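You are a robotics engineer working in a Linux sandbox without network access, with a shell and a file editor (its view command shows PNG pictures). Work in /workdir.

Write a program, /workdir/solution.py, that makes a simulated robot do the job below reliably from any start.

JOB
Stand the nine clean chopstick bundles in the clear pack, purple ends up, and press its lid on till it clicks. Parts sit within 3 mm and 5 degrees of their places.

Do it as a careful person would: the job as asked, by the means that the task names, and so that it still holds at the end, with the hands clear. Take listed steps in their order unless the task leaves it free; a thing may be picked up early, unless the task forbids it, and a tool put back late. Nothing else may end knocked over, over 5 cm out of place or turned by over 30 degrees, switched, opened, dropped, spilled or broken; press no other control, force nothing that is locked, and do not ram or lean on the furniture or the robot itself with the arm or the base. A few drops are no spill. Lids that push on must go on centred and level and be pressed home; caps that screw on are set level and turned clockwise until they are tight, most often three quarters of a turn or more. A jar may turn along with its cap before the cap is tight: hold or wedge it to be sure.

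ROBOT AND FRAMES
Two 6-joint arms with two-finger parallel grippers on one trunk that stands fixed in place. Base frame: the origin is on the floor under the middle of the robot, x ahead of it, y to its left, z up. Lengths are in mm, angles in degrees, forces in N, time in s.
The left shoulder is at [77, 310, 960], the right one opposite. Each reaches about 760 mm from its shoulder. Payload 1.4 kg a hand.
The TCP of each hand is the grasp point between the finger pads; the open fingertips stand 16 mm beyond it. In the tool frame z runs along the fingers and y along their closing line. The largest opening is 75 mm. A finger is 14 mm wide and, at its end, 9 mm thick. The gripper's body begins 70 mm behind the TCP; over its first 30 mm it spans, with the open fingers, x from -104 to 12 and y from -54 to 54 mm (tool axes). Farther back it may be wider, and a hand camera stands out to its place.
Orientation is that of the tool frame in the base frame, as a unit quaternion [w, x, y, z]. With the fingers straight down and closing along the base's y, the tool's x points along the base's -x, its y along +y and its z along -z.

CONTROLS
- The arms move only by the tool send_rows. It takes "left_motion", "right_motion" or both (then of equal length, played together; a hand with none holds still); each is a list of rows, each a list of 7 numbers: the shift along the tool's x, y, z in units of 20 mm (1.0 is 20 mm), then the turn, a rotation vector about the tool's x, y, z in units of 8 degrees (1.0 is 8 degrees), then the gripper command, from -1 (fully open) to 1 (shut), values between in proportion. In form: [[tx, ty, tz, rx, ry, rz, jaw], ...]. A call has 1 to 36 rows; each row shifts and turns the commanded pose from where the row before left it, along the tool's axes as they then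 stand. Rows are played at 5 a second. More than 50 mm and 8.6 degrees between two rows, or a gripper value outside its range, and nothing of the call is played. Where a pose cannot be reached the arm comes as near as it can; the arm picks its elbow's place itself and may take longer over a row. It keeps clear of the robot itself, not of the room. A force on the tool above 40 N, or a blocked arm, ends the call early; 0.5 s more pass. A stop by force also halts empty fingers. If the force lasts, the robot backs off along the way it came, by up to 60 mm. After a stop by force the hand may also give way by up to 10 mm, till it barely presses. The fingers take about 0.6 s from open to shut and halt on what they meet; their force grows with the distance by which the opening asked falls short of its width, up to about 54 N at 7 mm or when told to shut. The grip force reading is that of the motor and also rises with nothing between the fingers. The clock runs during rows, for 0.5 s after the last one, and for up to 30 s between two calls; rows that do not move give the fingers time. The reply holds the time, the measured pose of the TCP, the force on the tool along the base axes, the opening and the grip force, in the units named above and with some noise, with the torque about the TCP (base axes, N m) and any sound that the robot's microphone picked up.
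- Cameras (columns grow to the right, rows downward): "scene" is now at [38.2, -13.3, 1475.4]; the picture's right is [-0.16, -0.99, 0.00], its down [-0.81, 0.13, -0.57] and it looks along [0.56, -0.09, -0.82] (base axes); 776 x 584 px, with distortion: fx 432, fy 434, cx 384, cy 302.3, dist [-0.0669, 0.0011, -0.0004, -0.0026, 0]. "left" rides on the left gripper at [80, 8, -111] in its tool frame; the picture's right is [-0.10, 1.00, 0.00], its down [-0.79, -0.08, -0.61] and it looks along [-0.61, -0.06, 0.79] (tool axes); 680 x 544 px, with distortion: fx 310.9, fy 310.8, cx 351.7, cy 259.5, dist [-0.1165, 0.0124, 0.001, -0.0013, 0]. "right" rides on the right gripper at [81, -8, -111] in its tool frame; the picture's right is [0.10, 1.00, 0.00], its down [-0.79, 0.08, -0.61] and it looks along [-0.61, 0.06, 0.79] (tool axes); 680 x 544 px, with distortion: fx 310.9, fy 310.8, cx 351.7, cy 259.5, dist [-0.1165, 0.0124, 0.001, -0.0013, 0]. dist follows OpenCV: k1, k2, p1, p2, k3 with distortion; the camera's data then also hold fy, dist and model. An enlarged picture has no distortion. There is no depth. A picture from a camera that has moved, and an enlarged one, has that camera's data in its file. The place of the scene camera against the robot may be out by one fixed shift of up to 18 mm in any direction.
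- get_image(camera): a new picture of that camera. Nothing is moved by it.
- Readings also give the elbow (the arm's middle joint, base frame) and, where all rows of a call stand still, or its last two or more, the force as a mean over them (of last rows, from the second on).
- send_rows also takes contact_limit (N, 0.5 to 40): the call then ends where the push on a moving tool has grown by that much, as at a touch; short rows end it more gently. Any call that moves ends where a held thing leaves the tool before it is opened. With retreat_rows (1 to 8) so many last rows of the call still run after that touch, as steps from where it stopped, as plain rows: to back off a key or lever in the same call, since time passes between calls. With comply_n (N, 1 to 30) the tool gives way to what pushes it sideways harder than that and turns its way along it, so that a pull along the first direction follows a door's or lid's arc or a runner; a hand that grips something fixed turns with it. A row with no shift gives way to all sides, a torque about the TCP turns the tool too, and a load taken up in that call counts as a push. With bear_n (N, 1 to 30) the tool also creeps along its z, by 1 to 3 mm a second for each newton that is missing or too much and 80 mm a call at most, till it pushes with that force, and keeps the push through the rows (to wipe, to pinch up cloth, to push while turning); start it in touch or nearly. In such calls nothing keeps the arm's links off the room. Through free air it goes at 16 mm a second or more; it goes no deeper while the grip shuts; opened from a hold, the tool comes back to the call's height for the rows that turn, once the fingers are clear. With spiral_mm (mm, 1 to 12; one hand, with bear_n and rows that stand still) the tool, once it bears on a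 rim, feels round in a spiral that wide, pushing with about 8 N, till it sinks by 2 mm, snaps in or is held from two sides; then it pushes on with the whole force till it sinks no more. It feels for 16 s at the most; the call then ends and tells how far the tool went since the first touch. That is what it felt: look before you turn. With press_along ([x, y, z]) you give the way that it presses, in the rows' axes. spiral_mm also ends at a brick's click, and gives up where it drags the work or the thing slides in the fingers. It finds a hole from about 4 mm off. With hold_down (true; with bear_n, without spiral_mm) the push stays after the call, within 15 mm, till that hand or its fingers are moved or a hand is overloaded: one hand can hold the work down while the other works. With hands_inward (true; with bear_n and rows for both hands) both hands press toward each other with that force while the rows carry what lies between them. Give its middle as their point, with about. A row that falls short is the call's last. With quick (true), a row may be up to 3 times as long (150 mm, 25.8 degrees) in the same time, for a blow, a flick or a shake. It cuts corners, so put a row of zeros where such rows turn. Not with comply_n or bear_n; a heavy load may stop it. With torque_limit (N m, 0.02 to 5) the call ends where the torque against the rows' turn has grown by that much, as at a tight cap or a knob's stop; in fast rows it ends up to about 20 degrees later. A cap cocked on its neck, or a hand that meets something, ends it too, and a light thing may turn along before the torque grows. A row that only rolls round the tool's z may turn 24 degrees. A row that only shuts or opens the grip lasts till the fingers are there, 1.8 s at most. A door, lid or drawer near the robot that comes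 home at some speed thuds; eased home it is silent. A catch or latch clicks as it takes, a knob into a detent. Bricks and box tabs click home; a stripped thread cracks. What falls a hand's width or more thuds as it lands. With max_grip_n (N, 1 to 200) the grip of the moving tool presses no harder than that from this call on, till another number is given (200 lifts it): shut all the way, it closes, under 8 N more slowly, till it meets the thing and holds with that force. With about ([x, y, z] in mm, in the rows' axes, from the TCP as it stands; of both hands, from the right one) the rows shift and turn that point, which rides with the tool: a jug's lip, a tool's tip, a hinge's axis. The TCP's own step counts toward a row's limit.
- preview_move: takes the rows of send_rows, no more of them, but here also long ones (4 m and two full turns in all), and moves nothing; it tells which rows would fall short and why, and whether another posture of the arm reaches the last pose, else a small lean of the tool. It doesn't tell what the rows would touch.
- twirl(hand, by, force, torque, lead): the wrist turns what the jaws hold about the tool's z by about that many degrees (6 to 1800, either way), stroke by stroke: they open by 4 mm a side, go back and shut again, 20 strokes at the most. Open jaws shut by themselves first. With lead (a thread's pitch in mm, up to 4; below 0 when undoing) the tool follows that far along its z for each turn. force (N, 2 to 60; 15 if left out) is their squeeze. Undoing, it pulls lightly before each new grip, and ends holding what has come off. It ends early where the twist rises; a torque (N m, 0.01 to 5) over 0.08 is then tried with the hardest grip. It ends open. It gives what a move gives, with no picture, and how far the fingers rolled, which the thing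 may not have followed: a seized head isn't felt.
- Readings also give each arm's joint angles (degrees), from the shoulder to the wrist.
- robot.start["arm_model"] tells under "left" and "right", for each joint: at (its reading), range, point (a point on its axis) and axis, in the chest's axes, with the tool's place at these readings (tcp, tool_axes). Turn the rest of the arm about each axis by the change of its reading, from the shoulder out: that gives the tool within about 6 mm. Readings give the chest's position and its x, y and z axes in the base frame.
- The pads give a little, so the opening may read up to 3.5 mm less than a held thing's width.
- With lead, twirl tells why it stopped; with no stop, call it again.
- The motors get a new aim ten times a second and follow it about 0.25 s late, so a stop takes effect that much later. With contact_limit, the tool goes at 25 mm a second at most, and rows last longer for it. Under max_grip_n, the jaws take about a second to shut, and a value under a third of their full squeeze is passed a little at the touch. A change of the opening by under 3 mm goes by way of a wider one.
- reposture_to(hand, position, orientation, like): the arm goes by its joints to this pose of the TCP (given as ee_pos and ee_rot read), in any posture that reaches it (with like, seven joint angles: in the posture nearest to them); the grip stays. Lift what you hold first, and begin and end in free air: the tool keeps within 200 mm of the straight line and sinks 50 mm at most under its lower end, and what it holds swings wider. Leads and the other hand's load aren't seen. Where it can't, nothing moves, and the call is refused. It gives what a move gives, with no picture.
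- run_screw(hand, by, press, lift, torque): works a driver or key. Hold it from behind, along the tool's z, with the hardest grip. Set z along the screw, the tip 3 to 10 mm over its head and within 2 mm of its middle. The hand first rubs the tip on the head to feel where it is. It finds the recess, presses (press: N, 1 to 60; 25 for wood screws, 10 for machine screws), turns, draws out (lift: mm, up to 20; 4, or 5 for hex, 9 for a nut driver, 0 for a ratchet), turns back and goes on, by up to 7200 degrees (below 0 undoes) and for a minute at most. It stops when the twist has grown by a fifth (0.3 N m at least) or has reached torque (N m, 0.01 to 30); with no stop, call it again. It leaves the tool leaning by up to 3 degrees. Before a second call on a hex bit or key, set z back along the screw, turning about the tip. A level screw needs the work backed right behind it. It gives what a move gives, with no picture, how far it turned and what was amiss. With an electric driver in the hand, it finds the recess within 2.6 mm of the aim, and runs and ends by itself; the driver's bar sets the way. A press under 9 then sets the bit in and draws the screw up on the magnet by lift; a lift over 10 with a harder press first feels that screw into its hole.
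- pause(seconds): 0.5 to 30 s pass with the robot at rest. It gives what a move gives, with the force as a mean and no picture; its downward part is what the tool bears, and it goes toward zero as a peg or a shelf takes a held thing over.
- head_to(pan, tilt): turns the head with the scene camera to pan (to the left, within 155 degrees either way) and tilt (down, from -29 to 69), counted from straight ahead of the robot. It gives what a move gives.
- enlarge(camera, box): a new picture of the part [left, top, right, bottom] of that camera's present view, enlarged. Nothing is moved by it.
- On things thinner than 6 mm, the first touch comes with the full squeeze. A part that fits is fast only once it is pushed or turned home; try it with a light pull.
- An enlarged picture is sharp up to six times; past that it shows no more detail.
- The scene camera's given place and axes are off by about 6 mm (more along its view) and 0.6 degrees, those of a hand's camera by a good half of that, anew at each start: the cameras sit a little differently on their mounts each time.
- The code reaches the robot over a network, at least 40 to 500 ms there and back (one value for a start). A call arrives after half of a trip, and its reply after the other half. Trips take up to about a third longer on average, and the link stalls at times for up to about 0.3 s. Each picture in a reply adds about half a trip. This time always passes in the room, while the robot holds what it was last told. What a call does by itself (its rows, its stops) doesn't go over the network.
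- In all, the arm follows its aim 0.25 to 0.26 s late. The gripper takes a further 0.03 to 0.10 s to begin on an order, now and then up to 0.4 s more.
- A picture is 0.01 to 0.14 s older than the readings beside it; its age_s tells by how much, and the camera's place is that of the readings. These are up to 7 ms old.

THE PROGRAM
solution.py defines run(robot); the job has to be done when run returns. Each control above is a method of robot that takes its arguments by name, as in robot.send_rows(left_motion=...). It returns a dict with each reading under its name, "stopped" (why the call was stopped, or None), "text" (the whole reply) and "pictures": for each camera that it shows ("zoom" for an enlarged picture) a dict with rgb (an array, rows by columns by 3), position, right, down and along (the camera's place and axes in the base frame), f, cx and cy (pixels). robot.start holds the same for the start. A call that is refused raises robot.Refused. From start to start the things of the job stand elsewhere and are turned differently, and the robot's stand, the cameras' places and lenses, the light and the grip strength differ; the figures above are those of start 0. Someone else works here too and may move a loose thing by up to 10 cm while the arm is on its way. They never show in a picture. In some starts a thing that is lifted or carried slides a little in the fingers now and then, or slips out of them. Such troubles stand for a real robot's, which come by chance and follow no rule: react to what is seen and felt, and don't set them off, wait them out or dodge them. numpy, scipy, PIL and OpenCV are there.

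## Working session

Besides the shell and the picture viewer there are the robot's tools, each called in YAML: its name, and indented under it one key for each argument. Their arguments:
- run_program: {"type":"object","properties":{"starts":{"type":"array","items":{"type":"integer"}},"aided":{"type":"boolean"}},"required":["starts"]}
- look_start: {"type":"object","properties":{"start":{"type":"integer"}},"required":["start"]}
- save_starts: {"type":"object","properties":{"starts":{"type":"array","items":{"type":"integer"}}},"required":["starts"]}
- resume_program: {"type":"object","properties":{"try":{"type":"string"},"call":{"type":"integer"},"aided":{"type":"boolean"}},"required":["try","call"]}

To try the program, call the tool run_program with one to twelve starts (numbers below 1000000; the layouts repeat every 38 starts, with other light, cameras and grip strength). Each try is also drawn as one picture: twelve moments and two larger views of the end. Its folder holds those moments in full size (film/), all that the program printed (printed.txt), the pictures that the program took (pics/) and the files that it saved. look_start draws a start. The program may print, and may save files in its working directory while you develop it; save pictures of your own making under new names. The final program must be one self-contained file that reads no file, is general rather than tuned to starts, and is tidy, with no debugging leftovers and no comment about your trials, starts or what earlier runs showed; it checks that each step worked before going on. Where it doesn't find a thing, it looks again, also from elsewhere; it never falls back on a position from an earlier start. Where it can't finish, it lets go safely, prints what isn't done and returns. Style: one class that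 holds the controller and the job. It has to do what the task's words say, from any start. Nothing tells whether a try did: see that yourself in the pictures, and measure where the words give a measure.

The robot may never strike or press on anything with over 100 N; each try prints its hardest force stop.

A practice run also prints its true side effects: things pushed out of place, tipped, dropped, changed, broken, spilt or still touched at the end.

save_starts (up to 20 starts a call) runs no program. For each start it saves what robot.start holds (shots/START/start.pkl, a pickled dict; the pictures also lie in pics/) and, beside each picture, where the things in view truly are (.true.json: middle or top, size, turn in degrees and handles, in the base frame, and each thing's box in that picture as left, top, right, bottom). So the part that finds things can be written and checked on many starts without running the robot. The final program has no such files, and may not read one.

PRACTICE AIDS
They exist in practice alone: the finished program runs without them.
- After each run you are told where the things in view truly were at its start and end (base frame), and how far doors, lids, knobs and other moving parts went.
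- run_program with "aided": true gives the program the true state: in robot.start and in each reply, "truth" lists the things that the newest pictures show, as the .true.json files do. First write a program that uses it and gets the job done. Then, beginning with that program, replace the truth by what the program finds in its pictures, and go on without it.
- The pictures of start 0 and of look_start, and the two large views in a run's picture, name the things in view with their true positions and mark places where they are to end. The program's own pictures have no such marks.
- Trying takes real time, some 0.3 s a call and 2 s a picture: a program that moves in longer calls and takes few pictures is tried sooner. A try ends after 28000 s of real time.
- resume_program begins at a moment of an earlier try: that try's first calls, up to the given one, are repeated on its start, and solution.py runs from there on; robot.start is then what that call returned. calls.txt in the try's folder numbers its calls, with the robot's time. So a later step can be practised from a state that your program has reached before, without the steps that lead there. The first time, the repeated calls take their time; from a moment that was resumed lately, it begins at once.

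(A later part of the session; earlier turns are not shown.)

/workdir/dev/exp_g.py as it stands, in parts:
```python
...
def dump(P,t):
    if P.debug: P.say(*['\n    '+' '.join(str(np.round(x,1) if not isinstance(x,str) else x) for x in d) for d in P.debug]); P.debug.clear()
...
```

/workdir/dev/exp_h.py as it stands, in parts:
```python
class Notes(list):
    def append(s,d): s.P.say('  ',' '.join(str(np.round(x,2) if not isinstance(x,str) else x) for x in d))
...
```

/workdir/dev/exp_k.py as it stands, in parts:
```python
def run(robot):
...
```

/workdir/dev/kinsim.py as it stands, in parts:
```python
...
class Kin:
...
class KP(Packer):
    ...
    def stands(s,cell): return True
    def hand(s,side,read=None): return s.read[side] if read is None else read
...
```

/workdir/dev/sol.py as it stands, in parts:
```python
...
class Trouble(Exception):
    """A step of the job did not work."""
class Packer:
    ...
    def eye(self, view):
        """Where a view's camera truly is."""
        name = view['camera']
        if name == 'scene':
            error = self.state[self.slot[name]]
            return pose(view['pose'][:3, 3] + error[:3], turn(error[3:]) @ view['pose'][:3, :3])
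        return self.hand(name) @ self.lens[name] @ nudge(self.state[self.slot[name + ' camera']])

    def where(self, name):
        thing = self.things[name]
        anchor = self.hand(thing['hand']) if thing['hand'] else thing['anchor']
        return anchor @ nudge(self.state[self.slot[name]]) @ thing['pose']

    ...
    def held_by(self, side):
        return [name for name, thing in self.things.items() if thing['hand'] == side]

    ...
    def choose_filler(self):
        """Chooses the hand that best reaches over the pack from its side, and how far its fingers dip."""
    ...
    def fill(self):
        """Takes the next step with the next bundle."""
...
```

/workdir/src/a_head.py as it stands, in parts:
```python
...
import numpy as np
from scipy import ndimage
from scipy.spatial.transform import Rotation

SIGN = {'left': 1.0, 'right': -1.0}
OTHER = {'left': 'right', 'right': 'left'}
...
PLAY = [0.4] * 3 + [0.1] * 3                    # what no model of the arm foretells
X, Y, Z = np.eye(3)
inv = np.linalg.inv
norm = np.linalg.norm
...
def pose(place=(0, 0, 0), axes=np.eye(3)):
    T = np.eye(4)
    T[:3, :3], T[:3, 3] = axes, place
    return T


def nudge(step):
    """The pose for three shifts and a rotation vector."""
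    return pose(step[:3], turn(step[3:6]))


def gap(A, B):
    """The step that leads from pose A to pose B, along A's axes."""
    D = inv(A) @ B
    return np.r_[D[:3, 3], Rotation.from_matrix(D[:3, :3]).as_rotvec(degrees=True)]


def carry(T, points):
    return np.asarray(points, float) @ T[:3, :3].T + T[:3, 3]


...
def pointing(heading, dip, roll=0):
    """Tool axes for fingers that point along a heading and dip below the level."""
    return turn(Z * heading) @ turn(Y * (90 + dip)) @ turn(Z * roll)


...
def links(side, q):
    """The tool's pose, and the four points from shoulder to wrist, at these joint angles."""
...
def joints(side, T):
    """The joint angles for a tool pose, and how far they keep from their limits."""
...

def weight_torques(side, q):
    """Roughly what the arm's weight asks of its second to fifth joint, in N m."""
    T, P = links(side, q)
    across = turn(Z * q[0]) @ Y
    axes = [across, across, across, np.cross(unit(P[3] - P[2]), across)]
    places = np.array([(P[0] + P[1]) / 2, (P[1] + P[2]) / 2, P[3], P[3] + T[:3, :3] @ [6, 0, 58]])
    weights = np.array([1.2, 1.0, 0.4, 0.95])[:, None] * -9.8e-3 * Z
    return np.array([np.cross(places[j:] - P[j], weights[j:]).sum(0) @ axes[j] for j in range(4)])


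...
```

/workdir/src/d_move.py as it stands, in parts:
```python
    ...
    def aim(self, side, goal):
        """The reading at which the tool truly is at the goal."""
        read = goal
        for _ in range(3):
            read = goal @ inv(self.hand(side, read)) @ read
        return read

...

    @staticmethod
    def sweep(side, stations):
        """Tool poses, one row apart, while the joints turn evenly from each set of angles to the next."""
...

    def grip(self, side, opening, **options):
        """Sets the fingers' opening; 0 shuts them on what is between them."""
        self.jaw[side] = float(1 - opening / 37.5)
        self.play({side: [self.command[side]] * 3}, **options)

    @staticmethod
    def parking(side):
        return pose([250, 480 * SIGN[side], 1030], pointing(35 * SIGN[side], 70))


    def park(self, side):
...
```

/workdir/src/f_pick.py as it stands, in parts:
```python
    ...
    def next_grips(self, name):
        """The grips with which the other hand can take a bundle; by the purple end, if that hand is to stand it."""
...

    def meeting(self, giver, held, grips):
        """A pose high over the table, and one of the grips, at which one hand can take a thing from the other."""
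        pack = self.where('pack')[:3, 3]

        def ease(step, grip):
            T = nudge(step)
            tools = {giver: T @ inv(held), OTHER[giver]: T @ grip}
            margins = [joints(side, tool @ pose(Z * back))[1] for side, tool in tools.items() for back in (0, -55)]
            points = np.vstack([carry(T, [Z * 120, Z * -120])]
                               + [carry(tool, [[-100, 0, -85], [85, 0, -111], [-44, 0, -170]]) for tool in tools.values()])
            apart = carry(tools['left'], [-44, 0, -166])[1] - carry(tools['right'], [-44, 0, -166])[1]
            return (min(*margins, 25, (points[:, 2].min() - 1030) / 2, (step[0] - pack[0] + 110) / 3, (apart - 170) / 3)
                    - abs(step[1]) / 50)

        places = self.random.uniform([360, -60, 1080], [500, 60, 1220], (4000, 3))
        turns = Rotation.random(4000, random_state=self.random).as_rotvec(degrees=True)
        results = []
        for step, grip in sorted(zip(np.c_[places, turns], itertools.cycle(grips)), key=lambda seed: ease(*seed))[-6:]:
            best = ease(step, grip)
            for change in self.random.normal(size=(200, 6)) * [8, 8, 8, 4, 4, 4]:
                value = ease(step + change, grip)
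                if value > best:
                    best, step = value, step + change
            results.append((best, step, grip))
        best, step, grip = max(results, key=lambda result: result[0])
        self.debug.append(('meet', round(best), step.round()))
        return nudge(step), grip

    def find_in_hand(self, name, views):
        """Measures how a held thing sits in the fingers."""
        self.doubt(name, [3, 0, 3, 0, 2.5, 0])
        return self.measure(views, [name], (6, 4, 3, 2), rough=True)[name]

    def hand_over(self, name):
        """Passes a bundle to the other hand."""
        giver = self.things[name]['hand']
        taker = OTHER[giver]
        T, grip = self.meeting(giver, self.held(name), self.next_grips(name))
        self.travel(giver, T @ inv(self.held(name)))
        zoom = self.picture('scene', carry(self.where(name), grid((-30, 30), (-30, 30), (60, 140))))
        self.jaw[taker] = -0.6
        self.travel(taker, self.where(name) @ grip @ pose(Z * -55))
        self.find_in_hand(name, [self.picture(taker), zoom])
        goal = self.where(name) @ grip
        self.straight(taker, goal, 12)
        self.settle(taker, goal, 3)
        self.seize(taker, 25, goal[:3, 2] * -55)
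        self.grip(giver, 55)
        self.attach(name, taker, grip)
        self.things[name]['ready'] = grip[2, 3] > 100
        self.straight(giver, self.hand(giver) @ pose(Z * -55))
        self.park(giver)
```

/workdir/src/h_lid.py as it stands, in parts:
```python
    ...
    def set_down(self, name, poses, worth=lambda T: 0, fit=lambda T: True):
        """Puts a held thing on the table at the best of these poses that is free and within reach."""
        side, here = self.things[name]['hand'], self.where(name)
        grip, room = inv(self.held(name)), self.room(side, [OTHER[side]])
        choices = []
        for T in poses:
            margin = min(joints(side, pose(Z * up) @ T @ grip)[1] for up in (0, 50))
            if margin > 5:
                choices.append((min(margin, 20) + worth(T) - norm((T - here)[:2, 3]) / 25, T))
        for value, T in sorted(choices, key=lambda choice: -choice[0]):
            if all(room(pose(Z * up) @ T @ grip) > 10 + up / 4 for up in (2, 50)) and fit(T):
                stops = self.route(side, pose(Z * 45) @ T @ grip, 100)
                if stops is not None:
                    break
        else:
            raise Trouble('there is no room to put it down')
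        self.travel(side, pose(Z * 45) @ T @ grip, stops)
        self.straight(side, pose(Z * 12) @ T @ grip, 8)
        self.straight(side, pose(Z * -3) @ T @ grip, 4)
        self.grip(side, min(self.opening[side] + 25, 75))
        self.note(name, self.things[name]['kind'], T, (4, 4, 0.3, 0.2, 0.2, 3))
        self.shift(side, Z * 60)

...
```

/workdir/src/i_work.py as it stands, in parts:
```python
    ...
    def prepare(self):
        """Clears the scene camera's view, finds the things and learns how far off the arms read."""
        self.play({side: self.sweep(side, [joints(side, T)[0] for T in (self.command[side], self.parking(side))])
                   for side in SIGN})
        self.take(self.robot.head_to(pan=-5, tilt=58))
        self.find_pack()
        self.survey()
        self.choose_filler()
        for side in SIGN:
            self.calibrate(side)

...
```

View /workdir/start0/pics/000_scene.png

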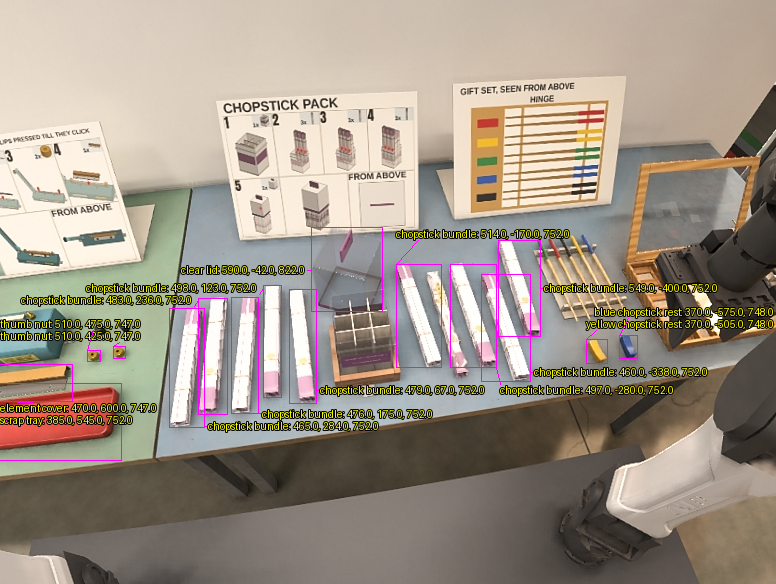

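```bash
cd /workdir; ls runs | tail -20; ls runs/021_start53 | head -20; ls dev; cat dev/fake.py; cat dev/kinsim.py; cat dev/mont.py; cat dev/calls.py
```

```text
013_start34
013_start7
013_start9
014_start0
015_start0
015_start4
016_start0
017_start4
018_start4
019_start4
020_start4
021_start39
021_start43
021_start46
021_start49
021_start53
021_start57
021_start62
021_start66
022_start39
calls.txt
film
film.png
log.pkl
notes.txt
o_004.jpg
o_006.jpg
o_007.jpg
o_008.jpg
o_009.jpg
o_011.jpg
o_013.jpg
o_016.jpg
o_018.jpg
o_021.jpg
o_031.jpg
o_033.jpg
o_041.jpg
o_042.jpg
o_063.jpg
base.py
boxcal.py
cal.pkl
calls.py
dbg.py
exp_a.py
exp_b.py
exp_c.py
exp_cal.py
exp_d.py
exp_e.py
exp_f.py
exp_g.py
exp_h.py
exp_j.py
exp_k.py
fake.py
ho.py
ik.py
kin.py
kinlid.py
kinsim.py
l1.py
l2.py
l3.py
l4.py
l5.py
l6.py
m1.py
m2.pkl
m2.py
m3.py
m4.py
mk.sh
mont.py
r1.py
r2.py
r3.py
r4.py
sol.py
t1.py
t2.py
t3.py
vis.py
import pickle,json,numpy as np,cv2,time
np.set_printoptions(precision=2,suppress=True,linewidth=200)
class Fake:
    def __init__(s,start): s.start=start; s.queue=[]
    def get_image(s,camera,**k): return s.queue.pop(0) if s.queue else s.start
    enlarge=get_image
def shot(n): return pickle.load(open(f'/workdir/shots/{n}/start.pkl','rb'))
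def truth(n): return json.load(open(f'/workdir/shots/{n}/pics/000_scene.true.json'))['things']
class Replay:
    """feeds the logged replies of a run, in order"""
    class Refused(Exception): pass
    def __init__(s,run):
        import glob
        s.start,s.log=pickle.load(open(glob.glob(f'/workdir/runs/{run}*/log.pkl')[0] if not run.endswith('/') else f'/workdir/runs/{run}log.pkl','rb')); s.i=0
        for name,k,r in s.log:
            for p in (r.get('pictures') or {}).values():
                if 'jpg' in p: p['rgb']=cv2.imdecode(p['jpg'],1)
    def __getattr__(s,name):
        def call(**k):
            while s.log[s.i][0]!=name: s.i+=1
            s.i+=1; return s.log[s.i-1][2]
        return call
from fake import *
from sol import *
def layout(n):
    T=truth(n); B=[t for t in T if t['name']=='chopstick bundle']; L=[t for t in T if t['name']=='clear lid'][0]
    py=round((B[4]['centre'][1]-340)/50)*50
    px={0:435,2:435,3:485,4:435,6:385,7:485,9:485,10:435,11:435,13:485,15:435,16:335,17:485,18:435,21:485,22:435,24:435,26:485,29:485,30:435,32:485,33:485}.get(n) or [t for t in T if t['name']=='clear pack'][0]['centre'][0]
    return (px,py),[(b['centre'][:2],b['yaw']+90+180*near) for b,near in zip(B,[1,1,0,1,0,0,1,0,1])],(L['centre'][:2],L['yaw'])
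class Kin:
    class Refused(Exception): pass
    def __init__(s,n):
        s.start=shot(n); s.T={k:pose(s.start[k+'_ee_pos'],Rotation.from_quat(np.roll(s.start[k+'_ee_rot'],-1)).as_matrix()) for k in SIGN}; s.w={k:75 for k in SIGN}; s.rows=0; s.calls=0; s.low=99; s.thing=25
    def reply(s):
        r={'stopped':None,'text':''}
        for k in SIGN: r[k+'_ee_pos']=s.T[k][:3,3]; r[k+'_ee_rot']=np.roll(Rotation.from_matrix(s.T[k][:3,:3]).as_quat(),1); r[k+'_gripper_width']=s.w[k]; r[k+'_wrist_force']=[0,0,0]
        return r
    def head_to(s,**k): return s.reply()
    def send_rows(s,**a):
        s.calls+=1
        for k in SIGN:
            for row in a.get(k+'_motion',[]):
                v=np.array(row[:6])*([20]*3+[8]*3); assert norm(v[:3])<50 and norm(v[3:])<8.6,v
                s.T[k]=s.T[k]@nudge(v); s.w[k]=max((1-row[6])*37.5,s.thing); s.rows+=1; s.low=min(s.low,joints(k,s.T[k])[1])
        return s.reply()
class KP(Packer):
    debug=[]
    def picture(s,*a,**k): return None
    def measure(s,views,names,*a,**k): return {n:dict({'near rim':1.},sides=1.,ends=1.,band=1.,tab=1.,cuff=1.,body=1.,foot=1.) for n in names}
    def stands(s,cell): return True
    def hand(s,side,read=None): return s.read[side] if read is None else read
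    def load(s,n):
        p,B,L=layout(n); s.note('pack','pack',pose([*p,TABLE]))
        for i,(c,h) in enumerate(B): s.note('bundle %d'%i,'bundle',lying(c,h))
        s.note('spoilt','spoilt',lying(np.add(p,[48,-174]),0)); s.note('lid','lid',pose([*L[0],TABLE],turn(Z*L[1])))
        s.play({side: s.sweep(side, [joints(side, T)[0] for T in (s.command[side], s.parking(side))]) for side in SIGN})
def one(n):
        R=Kin(n); P=KP(R); P.load(n); P.choose_filler(); s=SIGN[P.filler]; t=time.time(); P.debug.clear(); hands=''
        try:
            for side in SIGN: P.calibrate(side)
            while len(P.named('standing'))<9:
                k=len(P.named('standing')); was=any(map(P.held_by,SIGN)); P.fill(); h=[x for sd in SIGN for x in P.held_by(sd)]
                if h: hands+='+' if was else ' '+P.things[h[0]]['hand'][0]+'%d'%inv(P.held(h[0]))[2,3]
        except Trouble as e: print('TROUBLE',e)
        print(n,layout(n)[0],P.filler,P.tilt,hands,'low',round(R.low),'rows',R.rows,R.calls,'%.0fs'%(time.time()-t),[d[1] for d in P.debug if isinstance(d,tuple) and d[0]=='meet'],flush=True)
if __name__=='__main__':
    import sys
    from multiprocessing import Pool
    Pool(2).map(one,list(map(int,sys.argv[1:])),1)
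import sys,cv2,numpy as np
def mont(files,out,cols=2,w=776):
    ims=[]
    for f in files:
        im=cv2.imread(f) if isinstance(f,str) else f
        h=int(w*0.76); s=min(w/im.shape[1],h/im.shape[0])
        im=cv2.resize(im,None,fx=s,fy=s,interpolation=cv2.INTER_AREA if s<1 else cv2.INTER_CUBIC)
        c=np.zeros((h,w,3),np.uint8); c[:im.shape[0],:im.shape[1]]=im[:h,:w]
        if isinstance(f,str): cv2.putText(c,'/'.join(f.split('/')[-3::2])[-30:],(4,16),0,0.5,(0,255,255),1)
        ims.append(c)
    while len(ims)%cols: ims.append(np.zeros_like(ims[0]))
    cv2.imwrite(out,np.vstack([np.hstack(ims[i:i+cols]) for i in range(0,len(ims),cols)]))
if __name__=='__main__':
    mont(sys.argv[3:],'/workdir/pics/m.png',int(sys.argv[1]),int(sys.argv[2]))
from fake import *
from sol import *
import sys
st,log=pickle.load(open(f'../runs/{sys.argv[1]}/log.pkl','rb'))
a,b=int(sys.argv[2]),int(sys.argv[3]) if len(sys.argv)>3 else None
for i,(n,k,r) in list(enumerate(log,1))[a:b]:
    if n in('get_image','enlarge'): print(i,n,k); continue
    sides=[s for s in SIGN if s+'_motion' in k] or list(SIGN); o=[]
    for s in sides:
        T=pose(r[s+'_ee_pos'],Rotation.from_quat(np.roll(r[s+'_ee_rot'],-1)).as_matrix())
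        o+=[s[0],len(k.get(s+'_motion',[])),np.round(T[:3,3],1).tolist(),'q',joints(s,T)[0].round().astype(int).tolist(),'w',r[s+'_gripper_width'],'F',r[s+'_wrist_force']]
    x={a:b for a,b in k.items() if 'motion' not in a}
    ex=[l for l in r['text'].split('\n') if not l.startswith(('left_','right_','chest','head','time','left joints','right joints'))]
    print(i,'%.0fs'%r['time'],*o,x or '',*ex)
```

```bash
cd /workdir; for r in 53 57 62; do tail -12 runs/021_start$r/notes.txt | cut -c1-220; ls runs/021_start$r/pics | grep -v json | tail -8 | tr '\n' ' '; echo; echo; done; ls runs/021_start53/film; grep -v '^$' runs/021_start53/printed.txt | tail -20
```

```text
29    meet 13 [ 372.  -23. 1073.   49.  -82.  -32.]
33 measure ['left', 'scene'] bundle 1 ba5 cu8 moved [ 3.   0.6  3.7 -0.   1.9 -0.1]
42 measure ['left', 'scene'] bundle 1 ba6 bo9 cu3 fo9 moved [ 0.1 -1.  -0.1  0.1  0.1 -0.2]
54    foot [ -0.8   0.5 134.6]
55    foot [ -1.3  -0.2 109. ]
57    deep [-2.2 -0.1 44.5]
61    stands 0.42 -0.04
63 measure ['right'] ck:9|0:|2:|3:|4:989|5:|6:968|7:989|9:|id:0
68    meet 25 [ 422.   -0. 1190.   11.  -40. -134.]
72 measure ['left', 'scene'] bundle 4 ba9 cu8 to9 moved [-0.5 -3.9 -4.1  0.7  0.7 -0. ]
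81 measure ['left', 'scene'] bundle 4 ba0 bo0 cu0 fo0 moved [-0.  -0.9  0.  -0.   0.  -0. ]
81    TROUBLE the bundle is not seen in the hand
053_zoom.png 054_left.png 078_zoom.png 080_right.png 089_zoom.png 091_left.png 101_zoom.png 102_left.png 

428 measure ['left', 'scene'] lid co0 ne0 ta0 moved [ 0.5 -0.  -0.  -0.  -0.1 -0. ]
428    TROUBLE the lid is not seen in the hand
431 measure ['left', 'scene'] lid co0 ne0 ta0 moved [ 1.8  0.  -2.2 -0.  -0.7 -0. ]
431    TROUBLE the lid is not seen in the hand
434 measure ['left', 'scene'] lid co0 ne0 ta0 moved [ 0.1 -0.   0.2 -0.  -0.1 -0. ]
434    TROUBLE the lid is not seen in the hand
437 measure ['left', 'scene'] lid co0 ne0 ta0 moved [-0.9  0.   1.7  0.   0.3  0. ]
437    TROUBLE the lid is not seen in the hand
440 measure ['left', 'scene'] lid co0 ne0 ta0 moved [ 2.8  0.1 -0.6  0.  -0.9  0. ]
440    TROUBLE the lid is not seen in the hand
443 measure ['left', 'scene'] lid co0 ne0 ta0 moved [-0.8  0.   0.2  0.   0.3  0. ]
443    TROUBLE the lid is not seen in the hand
481_left.png 482_zoom.png 484_left.png 485_zoom.png 487_left.png 488_zoom.png 490_left.png 491_zoom.png 

431    TROUBLE no clean bundle is found
435 measure ['scene', 'scene', 'scene'] ck:8|0:185
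436 measure ['scene'] lid fa9 ne9 ta6 moved [-0.5  1.2 -0.  -0.1  0.  -1.1]
437    stands 0.01 0.02
437    TROUBLE no clean bundle is found
441 measure ['scene', 'scene', 'scene'] ck:8|0:185
442 measure ['scene'] lid fa9 ne9 ta6 moved [-0.5  1.2 -0.  -0.1  0.  -1.1]
443    stands 0.0 0.02
443    TROUBLE no clean bundle is found
447 measure ['scene', 'scene', 'scene'] ck:8|0:185
448 measure ['scene'] lid fa8 ne9 ta6 moved [-3.   0.8 -0.  -0.1  0.  -1.1]
449    stands 0.0 0.02
491_zoom.png 492_zoom.png 493_scene.png 494_zoom.png 495_zoom.png 496_zoom.png 497_zoom.png 498_zoom.png 

00_0s.png
01_4s.png
02_26s.png
03_45s.png
04_59s.png
05_75s.png
06_88s.png
07_99s.png
08_111s.png
09_136s.png
10_158s.png
11_173s.png
Setback: the bundle is not seen in the hand.
TROUBLE a move was stopped: stopped in row 1 (left hand): the held thing left the tool; the commanded pose is now the measured one
```

```bash
cd /workdir; ls runs/021_start57/film runs/021_start62/film; python3 dev/mont.py 2 776 runs/021_start53/film/11_173s.png runs/021_start57/film/11* runs/021_start62/pics/493_scene.png runs/021_start62/pics/496_zoom.png
```

```text
runs/021_start57/film:
00_0s.png
01_27s.png
02_69s.png
03_100s.png
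04_151s.png
05_199s.png
06_304s.png
07_390s.png
08_557s.png
09_697s.png
10_917s.png
11_1004s.png

runs/021_start62/film:
00_0s.png
01_36s.png
02_92s.png
03_133s.png
04_194s.png
05_280s.png
06_421s.png
07_590s.png
08_732s.png
09_835s.png
10_899s.png
11_949s.png
```

View /workdir/pics/m.png

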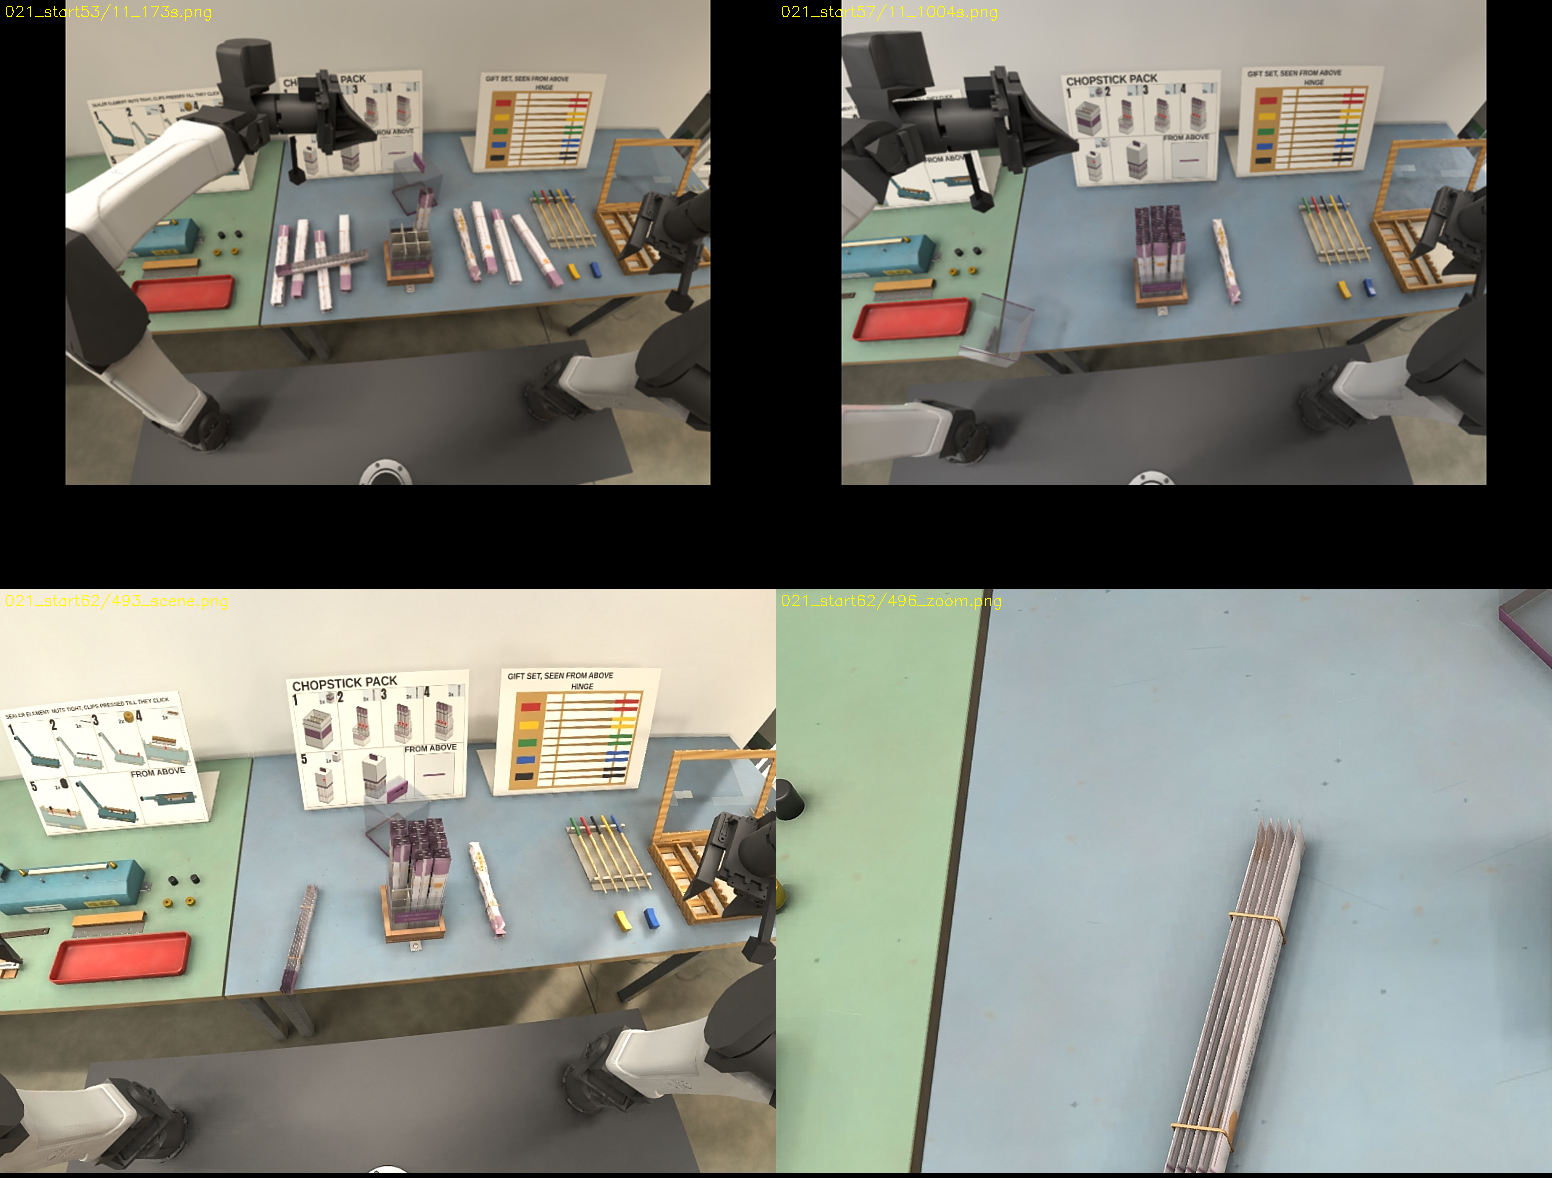

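```bash
cd /workdir; cp -r src dev/src_021; python3 - <<'E'
import re
p='src/d_move.py'; s=open(p).read()
a=s.index("    @staticmethod\n    def sweep"); b=s.index("    def grip(self")
s=s[:a]+'''    def peril(self, places):
        """How badly a thing would land from these places: from high up, near the table's edges or on the pack."""
        x, y, z = (places - self.where('pack')[:3, 3]).T
        return z / 150 + np.maximum([(40 - x) / 30, (np.abs(y) - 230) / 40, (170 - np.hypot(x, y)) / 60], 0).sum(0)

    def route(self, side, goal, tries=150):
        """The joint angles that bend the arm's way to a pose so that it is free and short, or None."""
        room, start = self.room(side), self.hand(side)
        first, (last, margin) = joints(side, start)[0], joints(side, goal)
        wanted = min(30, room(start) - 4, room(goal) - 4)
        load = [self.held(name) for name in self.held_by(side)]

        def cost(bends):
            angles = curve([first, *bends, last], np.linspace(0, 1, 9))
            places = np.array([(links(side, q)[0] @ (load + [pose()])[0])[:3, 3] for q in angles])
            steps = norm(np.diff(places, axis=0), axis=1) + norm(np.diff(angles, axis=0), axis=1)
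            return steps @ (1 + len(load) * self.peril((places[1:] + places[:-1]) / 2))

        for spread, share in ((15, 1), (35, 1), (35, 0.8), (60, 0.8), (35, 0.6), (60, 0.6)) if margin > 0 else ():
            noise = self.random.normal(size=(tries, 2, 6)) * self.random.uniform(0.2, 1, (tries, 1, 1)) * spread
            ways = np.clip(curve([first, last], [1 / 3, 2 / 3]) + noise, *JOINT_RANGE)
            for bends in sorted([[], *ways], key=cost):
                if all(room(T) > wanted - (1 - share) * abs(wanted) for T in sweep(side, [first, *bends, last])):
                    return bends
        return None

    def travel(self, side, goal, bends=None):
        """Takes the arm to a pose through free air, and lets it come to rest."""
        bends = self.route(side, goal) if bends is None else bends
        if bends is None:
            raise Trouble('the %s arm finds no free way' % side)
        first, last = (joints(side, T)[0] for T in (self.command[side], self.aim(side, goal)))
        path = sweep(side, [first, *bends, last])
        self.play({side: path + path[-1:] * 2})
        if norm(gap(self.hand(side), goal)[:3]) > 30:
            raise Trouble('the %s arm fell short' % side)

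'''+s[b:]
s=s.replace("70))\n\n\n    def park","70))\n\n    def park")
open(p,'w').write(s)
p='src/a_head.py'; s=open(p).read()
s=s.replace("from scipy import ndimage\n","from scipy import ndimage\nfrom scipy.interpolate import BPoly\n")
s=s.replace("X, Y, Z = np.eye(3)","JOINT_RANGE = [-95, -80, 38, -82, -82, -112], [95, 110, 168, 82, 82, 112]\nX, Y, Z = np.eye(3)")
s=s.replace("def weight_torques",'''def curve(stations, shares):
    """Points of a smooth curve from the first station to the last, bent toward those between."""
    return BPoly(np.array(stations)[:, None], [0, 1])(shares)


def sweep(side, stations):
    """Tool poses, one row apart, while the joints ease along a curve of angles."""
    shares = np.linspace(0, 1, 25)
    angles = curve(stations, shares)
    poses = [links(side, q)[0] for q in angles]
    steps = np.array([gap(A, B) for A, B in zip(poses, poses[1:])])
    paces = [norm(steps[:, :3], axis=1) / 40, norm(steps[:, 3:], axis=1) / 7, np.abs(np.diff(angles.T)).max(0) / 6]
    rows = np.cumsum([0, *np.max(paces, 0) + 1e-6])
    marks = np.cumsum(np.convolve(np.ones(int(rows[-1]) + 1), np.ones(4)))
    return [links(side, q)[0] for q in curve(stations, np.interp(marks / marks[-1] * rows[-1], rows, shares))]


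def weight_torques''')
open(p,'w').write(s)
p='src/f_pick.py'; s=open(p).read()
a=s.index("    def meeting"); b=s.index("    def find_in_hand")
s=s[:a]+'''    def meeting(self, name, grips):
        """A pose low over the table, and one of the grips, at which one hand can take a thing from the other."""
        giver, held = self.things[name]['hand'], self.held(name)
        taker = OTHER[giver]
        rooms = {giver: self.room(giver, [taker]), taker: self.room(taker, [giver, name], 60)}
        before = joints(giver, self.hand(giver))[0]
        beside = self.where('pack') @ pose([0, 92 * SIGN[taker], 400], pointing(-82 * SIGN[taker], self.tilt))
        after = joints(taker, beside)[0]

        def ease(step, grip, least=np.inf):
            """The worth of a meeting; its room is checked only where it could be worth more than the least."""
            tools = [(side, nudge(step) @ tool @ pose(Z * back))
                     for side, tool in ((giver, inv(held)), (taker, grip)) for back in (0, -55)]
            angles, margins = zip(*[joints(*tool) for tool in tools])
            apart = sum(SIGN[side] * carry(T, [-44, 0, -166])[1] for side, T in tools[::2])
            margin = min(*margins, (apart - 170) / 3, 15)
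            cost = 2 * self.peril(step[:3]) + (norm(angles[0] - before) + norm(angles[2] - after) * (grip[2, 3] > 100)) / 40
            if 2 * margin - cost > least:
                margin = min(margin, *[(rooms[side](T) - 15) / 2 for side, T in tools])
            return 2 * margin - cost

        places = self.where('pack')[:3, 3] + self.random.uniform([-40, -240, 120], [120, 240, 450], (4000, 3))
        turns = Rotation.random(4000, random_state=self.random).as_rotvec(degrees=True)
        seeds = sorted(zip(np.c_[places, turns], itertools.cycle(grips)), key=lambda seed: ease(*seed))[-40:]
        results = []
        for step, grip in sorted(seeds, key=lambda seed: ease(*seed, -np.inf))[-6:]:
            best = ease(step, grip, -np.inf)
            for change in self.random.normal(size=(300, 6)) * [14, 14, 14, 5, 5, 5] * np.linspace(1.5, 0.3, 300)[:, None]:
                value = ease(step + change, grip, best)
                if value > best:
                    best, step = value, step + change
            results.append((best, step, grip))
        best, step, grip = max(results, key=lambda result: result[0])
        self.debug.append(('meet', round(best), (step[:3] - self.where('pack')[:3, 3]).round(), nudge(step)[:3, 2]))
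        return nudge(step), grip

'''+s[b:]
s=s.replace("self.meeting(giver, self.held(name), self.next_grips(name))","self.meeting(name, self.next_grips(name))")
open(p,'w').write(s)
p='src/i_work.py'; s=open(p).read()
s=s.replace("self.sweep(","sweep(")
open(p,'w').write(s)
p='src/h_lid.py'; s=open(p).read()
s=s.replace("stops = self.route(side, pose(Z * 45) @ T @ grip, 100)\n                if stops is not None","bends = self.route(side, pose(Z * 45) @ T @ grip, 20)\n                if bends is not None").replace("T @ grip, stops)","T @ grip, bends)")
open(p,'w').write(s)
p='dev/kinsim.py'; s=open(p).read()
s=s.replace("s.sweep(","sweep(").replace("def stands(s,cell): return True","""def stands(s): return True
    way=0; risk=0; trace=[]
    def play(s,paths,**k):
        for side,path in paths.items():
            for name in s.held_by(side):
                c=np.array([(T@s.held(name))[:3,3] for T in [s.command[side]]+list(path)]); d=norm(np.diff(c,axis=0),axis=1)
                s.way+=d.sum(); s.risk+=d@s.peril(c[1:]); s.trace.append(c-s.where('pack')[:3,3])
        super().play(paths,**k)""")
s=s.replace("P.debug.clear();","P.debug.clear(); P.trace.clear();")
s=s.replace("[d[1] for d in P.debug if isinstance(d,tuple) and d[0]=='meet'],flush=True)","'way %.1f risk %.1f'%(P.way/1e3,P.risk/1e3),[d[1] for d in P.debug if isinstance(d,tuple) and d[0]=='meet'],flush=True)\n        pickle.dump((P.trace,P.debug),open(f'/tmp/trace{n}.pkl','wb'))")
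open(p,'w').write(s)
E
dev/mk.sh exp_h; cd dev; export OMP_NUM_THREADS=1 OPENBLAS_NUM_THREADS=1; time python3 kinsim.py 0 3; cat kinlid.py
```

```text
0 (435, -50) left 8  l40++ r-39+ l20++ l0++ r0+ l0++ l0++ r0+ r39+ low 5 rows 2592 304 325s way 12.7 risk 35.4 [17, 22, 26, 17, 22, 25, 19, 21, 16, 21, 25, 22, 25, 21]
3 (485, 0) left 8  l0++ l80++ r-59+ l0++ r39+ l60++ l-19++ r-59+ r0+ low 5 rows 2502 303 357s way 12.9 risk 36.3 [23, 23, 15, 25, 26, 25, 21, 21, 11, 23, 24, 21, 22, 21]
from kinsim import *
def one(n):
    R=Kin(n); P=KP(R); P.load(n); P.choose_filler(); s=SIGN[P.filler]; t=time.time(); o=[n,layout(n)[0],P.filler[0],P.closing_dips(),'yaw',layout(n)[2][1]]
    for b in P.named('bundle'): del P.things[b]
    for i,c in enumerate(itertools.product((31,0,-31),repeat=2)): P.note('cell %d'%i,'standing',P.where('pack')@pose([*c,132]))
    P.look_at_lid=lambda:0; g0=P.lid_grip
    def lg(T):
        r=g0(T); o.append('%s tw%d dip%d op%d'%(r[0][0],r[1],np.degrees(np.arcsin(-r[2][2,2])),r[3])); R.thing=56 if r[3]==75 else 4; return r
    P.lid_grip=lg
    try:
        for k in range(3):
            P.pick_lid()
            if P.things['lid']['ready']: break
            P.move_lid(); o.append((P.where('lid')[:2,3]-P.where('pack')[:2,3]).round())
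    except Trouble as e: o+=['TROUBLE',e]
    print(*o,'%.0fs'%(time.time()-t),flush=True)
if __name__=='__main__':
    import sys
    from multiprocessing import Pool
    Pool(2).map(one,list(map(int,sys.argv[1:])) or range(38),1)
real	5m58.174s
user	10m40.388s
sys	0m34.639s
```

```bash
cd /workdir/dev; export OMP_NUM_THREADS=1 OPENBLAS_NUM_THREADS=1; cat > plot_trace.py <<'E'
import pickle,sys,numpy as np,cv2
ims=[]
for n in sys.argv[1:]:
    tr,dbg=pickle.load(open(f'/tmp/trace{n}.pkl','rb'))
    im=np.full((520,1500,3),255,np.uint8)
    A=lambda p:(int(400-p[1]*.8),int(330-p[0]*.8)); B=lambda p:(int(1150-p[1]*.8),int(480-p[2]*.8))
    cv2.rectangle(im,A([52,52]),A([-52,-52]),0); cv2.line(im,A([-135,480]),A([-135,-480]),(0,0,255)); cv2.rectangle(im,B([0,52,0]),B([0,-52,252]),0); cv2.line(im,B([0,400,0]),B([0,-400,0]),0)
    for i,c in enumerate(tr):
        col=tuple(int(v) for v in np.random.randint(0,220,3))
        for f in (A,B): cv2.polylines(im,[np.array([f(p) for p in c])],False,col,1,cv2.LINE_AA)
    for d in dbg:
        if d[0]=='meet':
            for f in (A,B): cv2.line(im,f(d[2]-d[3]*120),f(d[2]+d[3]*120),(160,160,160),3); cv2.circle(im,f(d[2]+d[3]*120),5,(200,0,200),-1)
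    ims.append(im)
cv2.imwrite('../pics/m.png',np.vstack(ims))
E
python3 plot_trace.py 0 3; cat > /tmp/prof.py <<'E'
import sys; sys.path.insert(0,'/workdir/dev')
from kinsim import *
import cProfile,pstats
R=Kin(0); P=KP(R); P.load(0); P.choose_filler()
def f():
    for i in range(4): P.fill()
cProfile.run('f()','/tmp/p'); pstats.Stats('/tmp/p').sort_stats('cumtime').print_stats(22)
E
python3 /tmp/prof.py | cut -c1-130 | tail -28
```

```text
   Ordered by: cumulative time
   List reduced from 257 to 22 due to restriction <22>

   ncalls  tottime  percall  cumtime  percall filename:lineno(function)
        1    0.000    0.000   42.225   42.225 {built-in method builtins.exec}
        1    0.000    0.000   42.225   42.225 <string>:1(<module>)
        1    0.000    0.000   42.225   42.225 /tmp/prof.py:5(f)
        4    0.000    0.000   42.225   10.556 /workdir/dev/sol.py:983(fill)
        2    0.001    0.000   36.260   18.130 /workdir/dev/sol.py:880(hand_over)
        9    0.001    0.000   20.688    2.299 /workdir/dev/sol.py:658(travel)
        2    0.037    0.018   20.546   10.273 /workdir/dev/sol.py:839(meeting)
    11692    0.934    0.000   20.435    0.002 /workdir/dev/sol.py:848(ease)
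        9    0.023    0.003   20.428    2.270 /workdir/dev/sol.py:637(route)
     4016    0.371    0.000   20.103    0.005 /workdir/dev/sol.py:627(room)
36486/33606    0.066    0.000   12.738    0.000 {built-in method builtins.sorted}
     4026    4.367    0.001   11.563    0.003 /workdir/dev/sol.py:177(clearance)
      385    0.003    0.000   11.411    0.030 {built-in method builtins.all}
     2241    0.018    0.000   11.293    0.005 /workdir/dev/sol.py:654(<genexpr>)
    53362    4.988    0.000    8.836    0.000 /workdir/dev/sol.py:92(joints)
     8000    0.027    0.000    8.073    0.001 /workdir/dev/sol.py:862(<lambda>)
    35643    2.304    0.000    6.690    0.000 /workdir/dev/sol.py:81(links)
    97700    6.516    0.000    6.516    0.000 {method 'reduce' of 'numpy.ufunc' objects}
      364    0.092    0.000    5.859    0.016 /workdir/dev/sol.py:118(sweep)
     4025    0.328    0.000    5.748    0.001 /workdir/dev/sol.py:150(arm_solids)
   405596    0.963    0.000    5.214    0.000 /workdir/dev/sol.py:35(turn)
        1    0.000    0.000    4.460    4.460 /workdir/dev/sol.py:943(stand)
```

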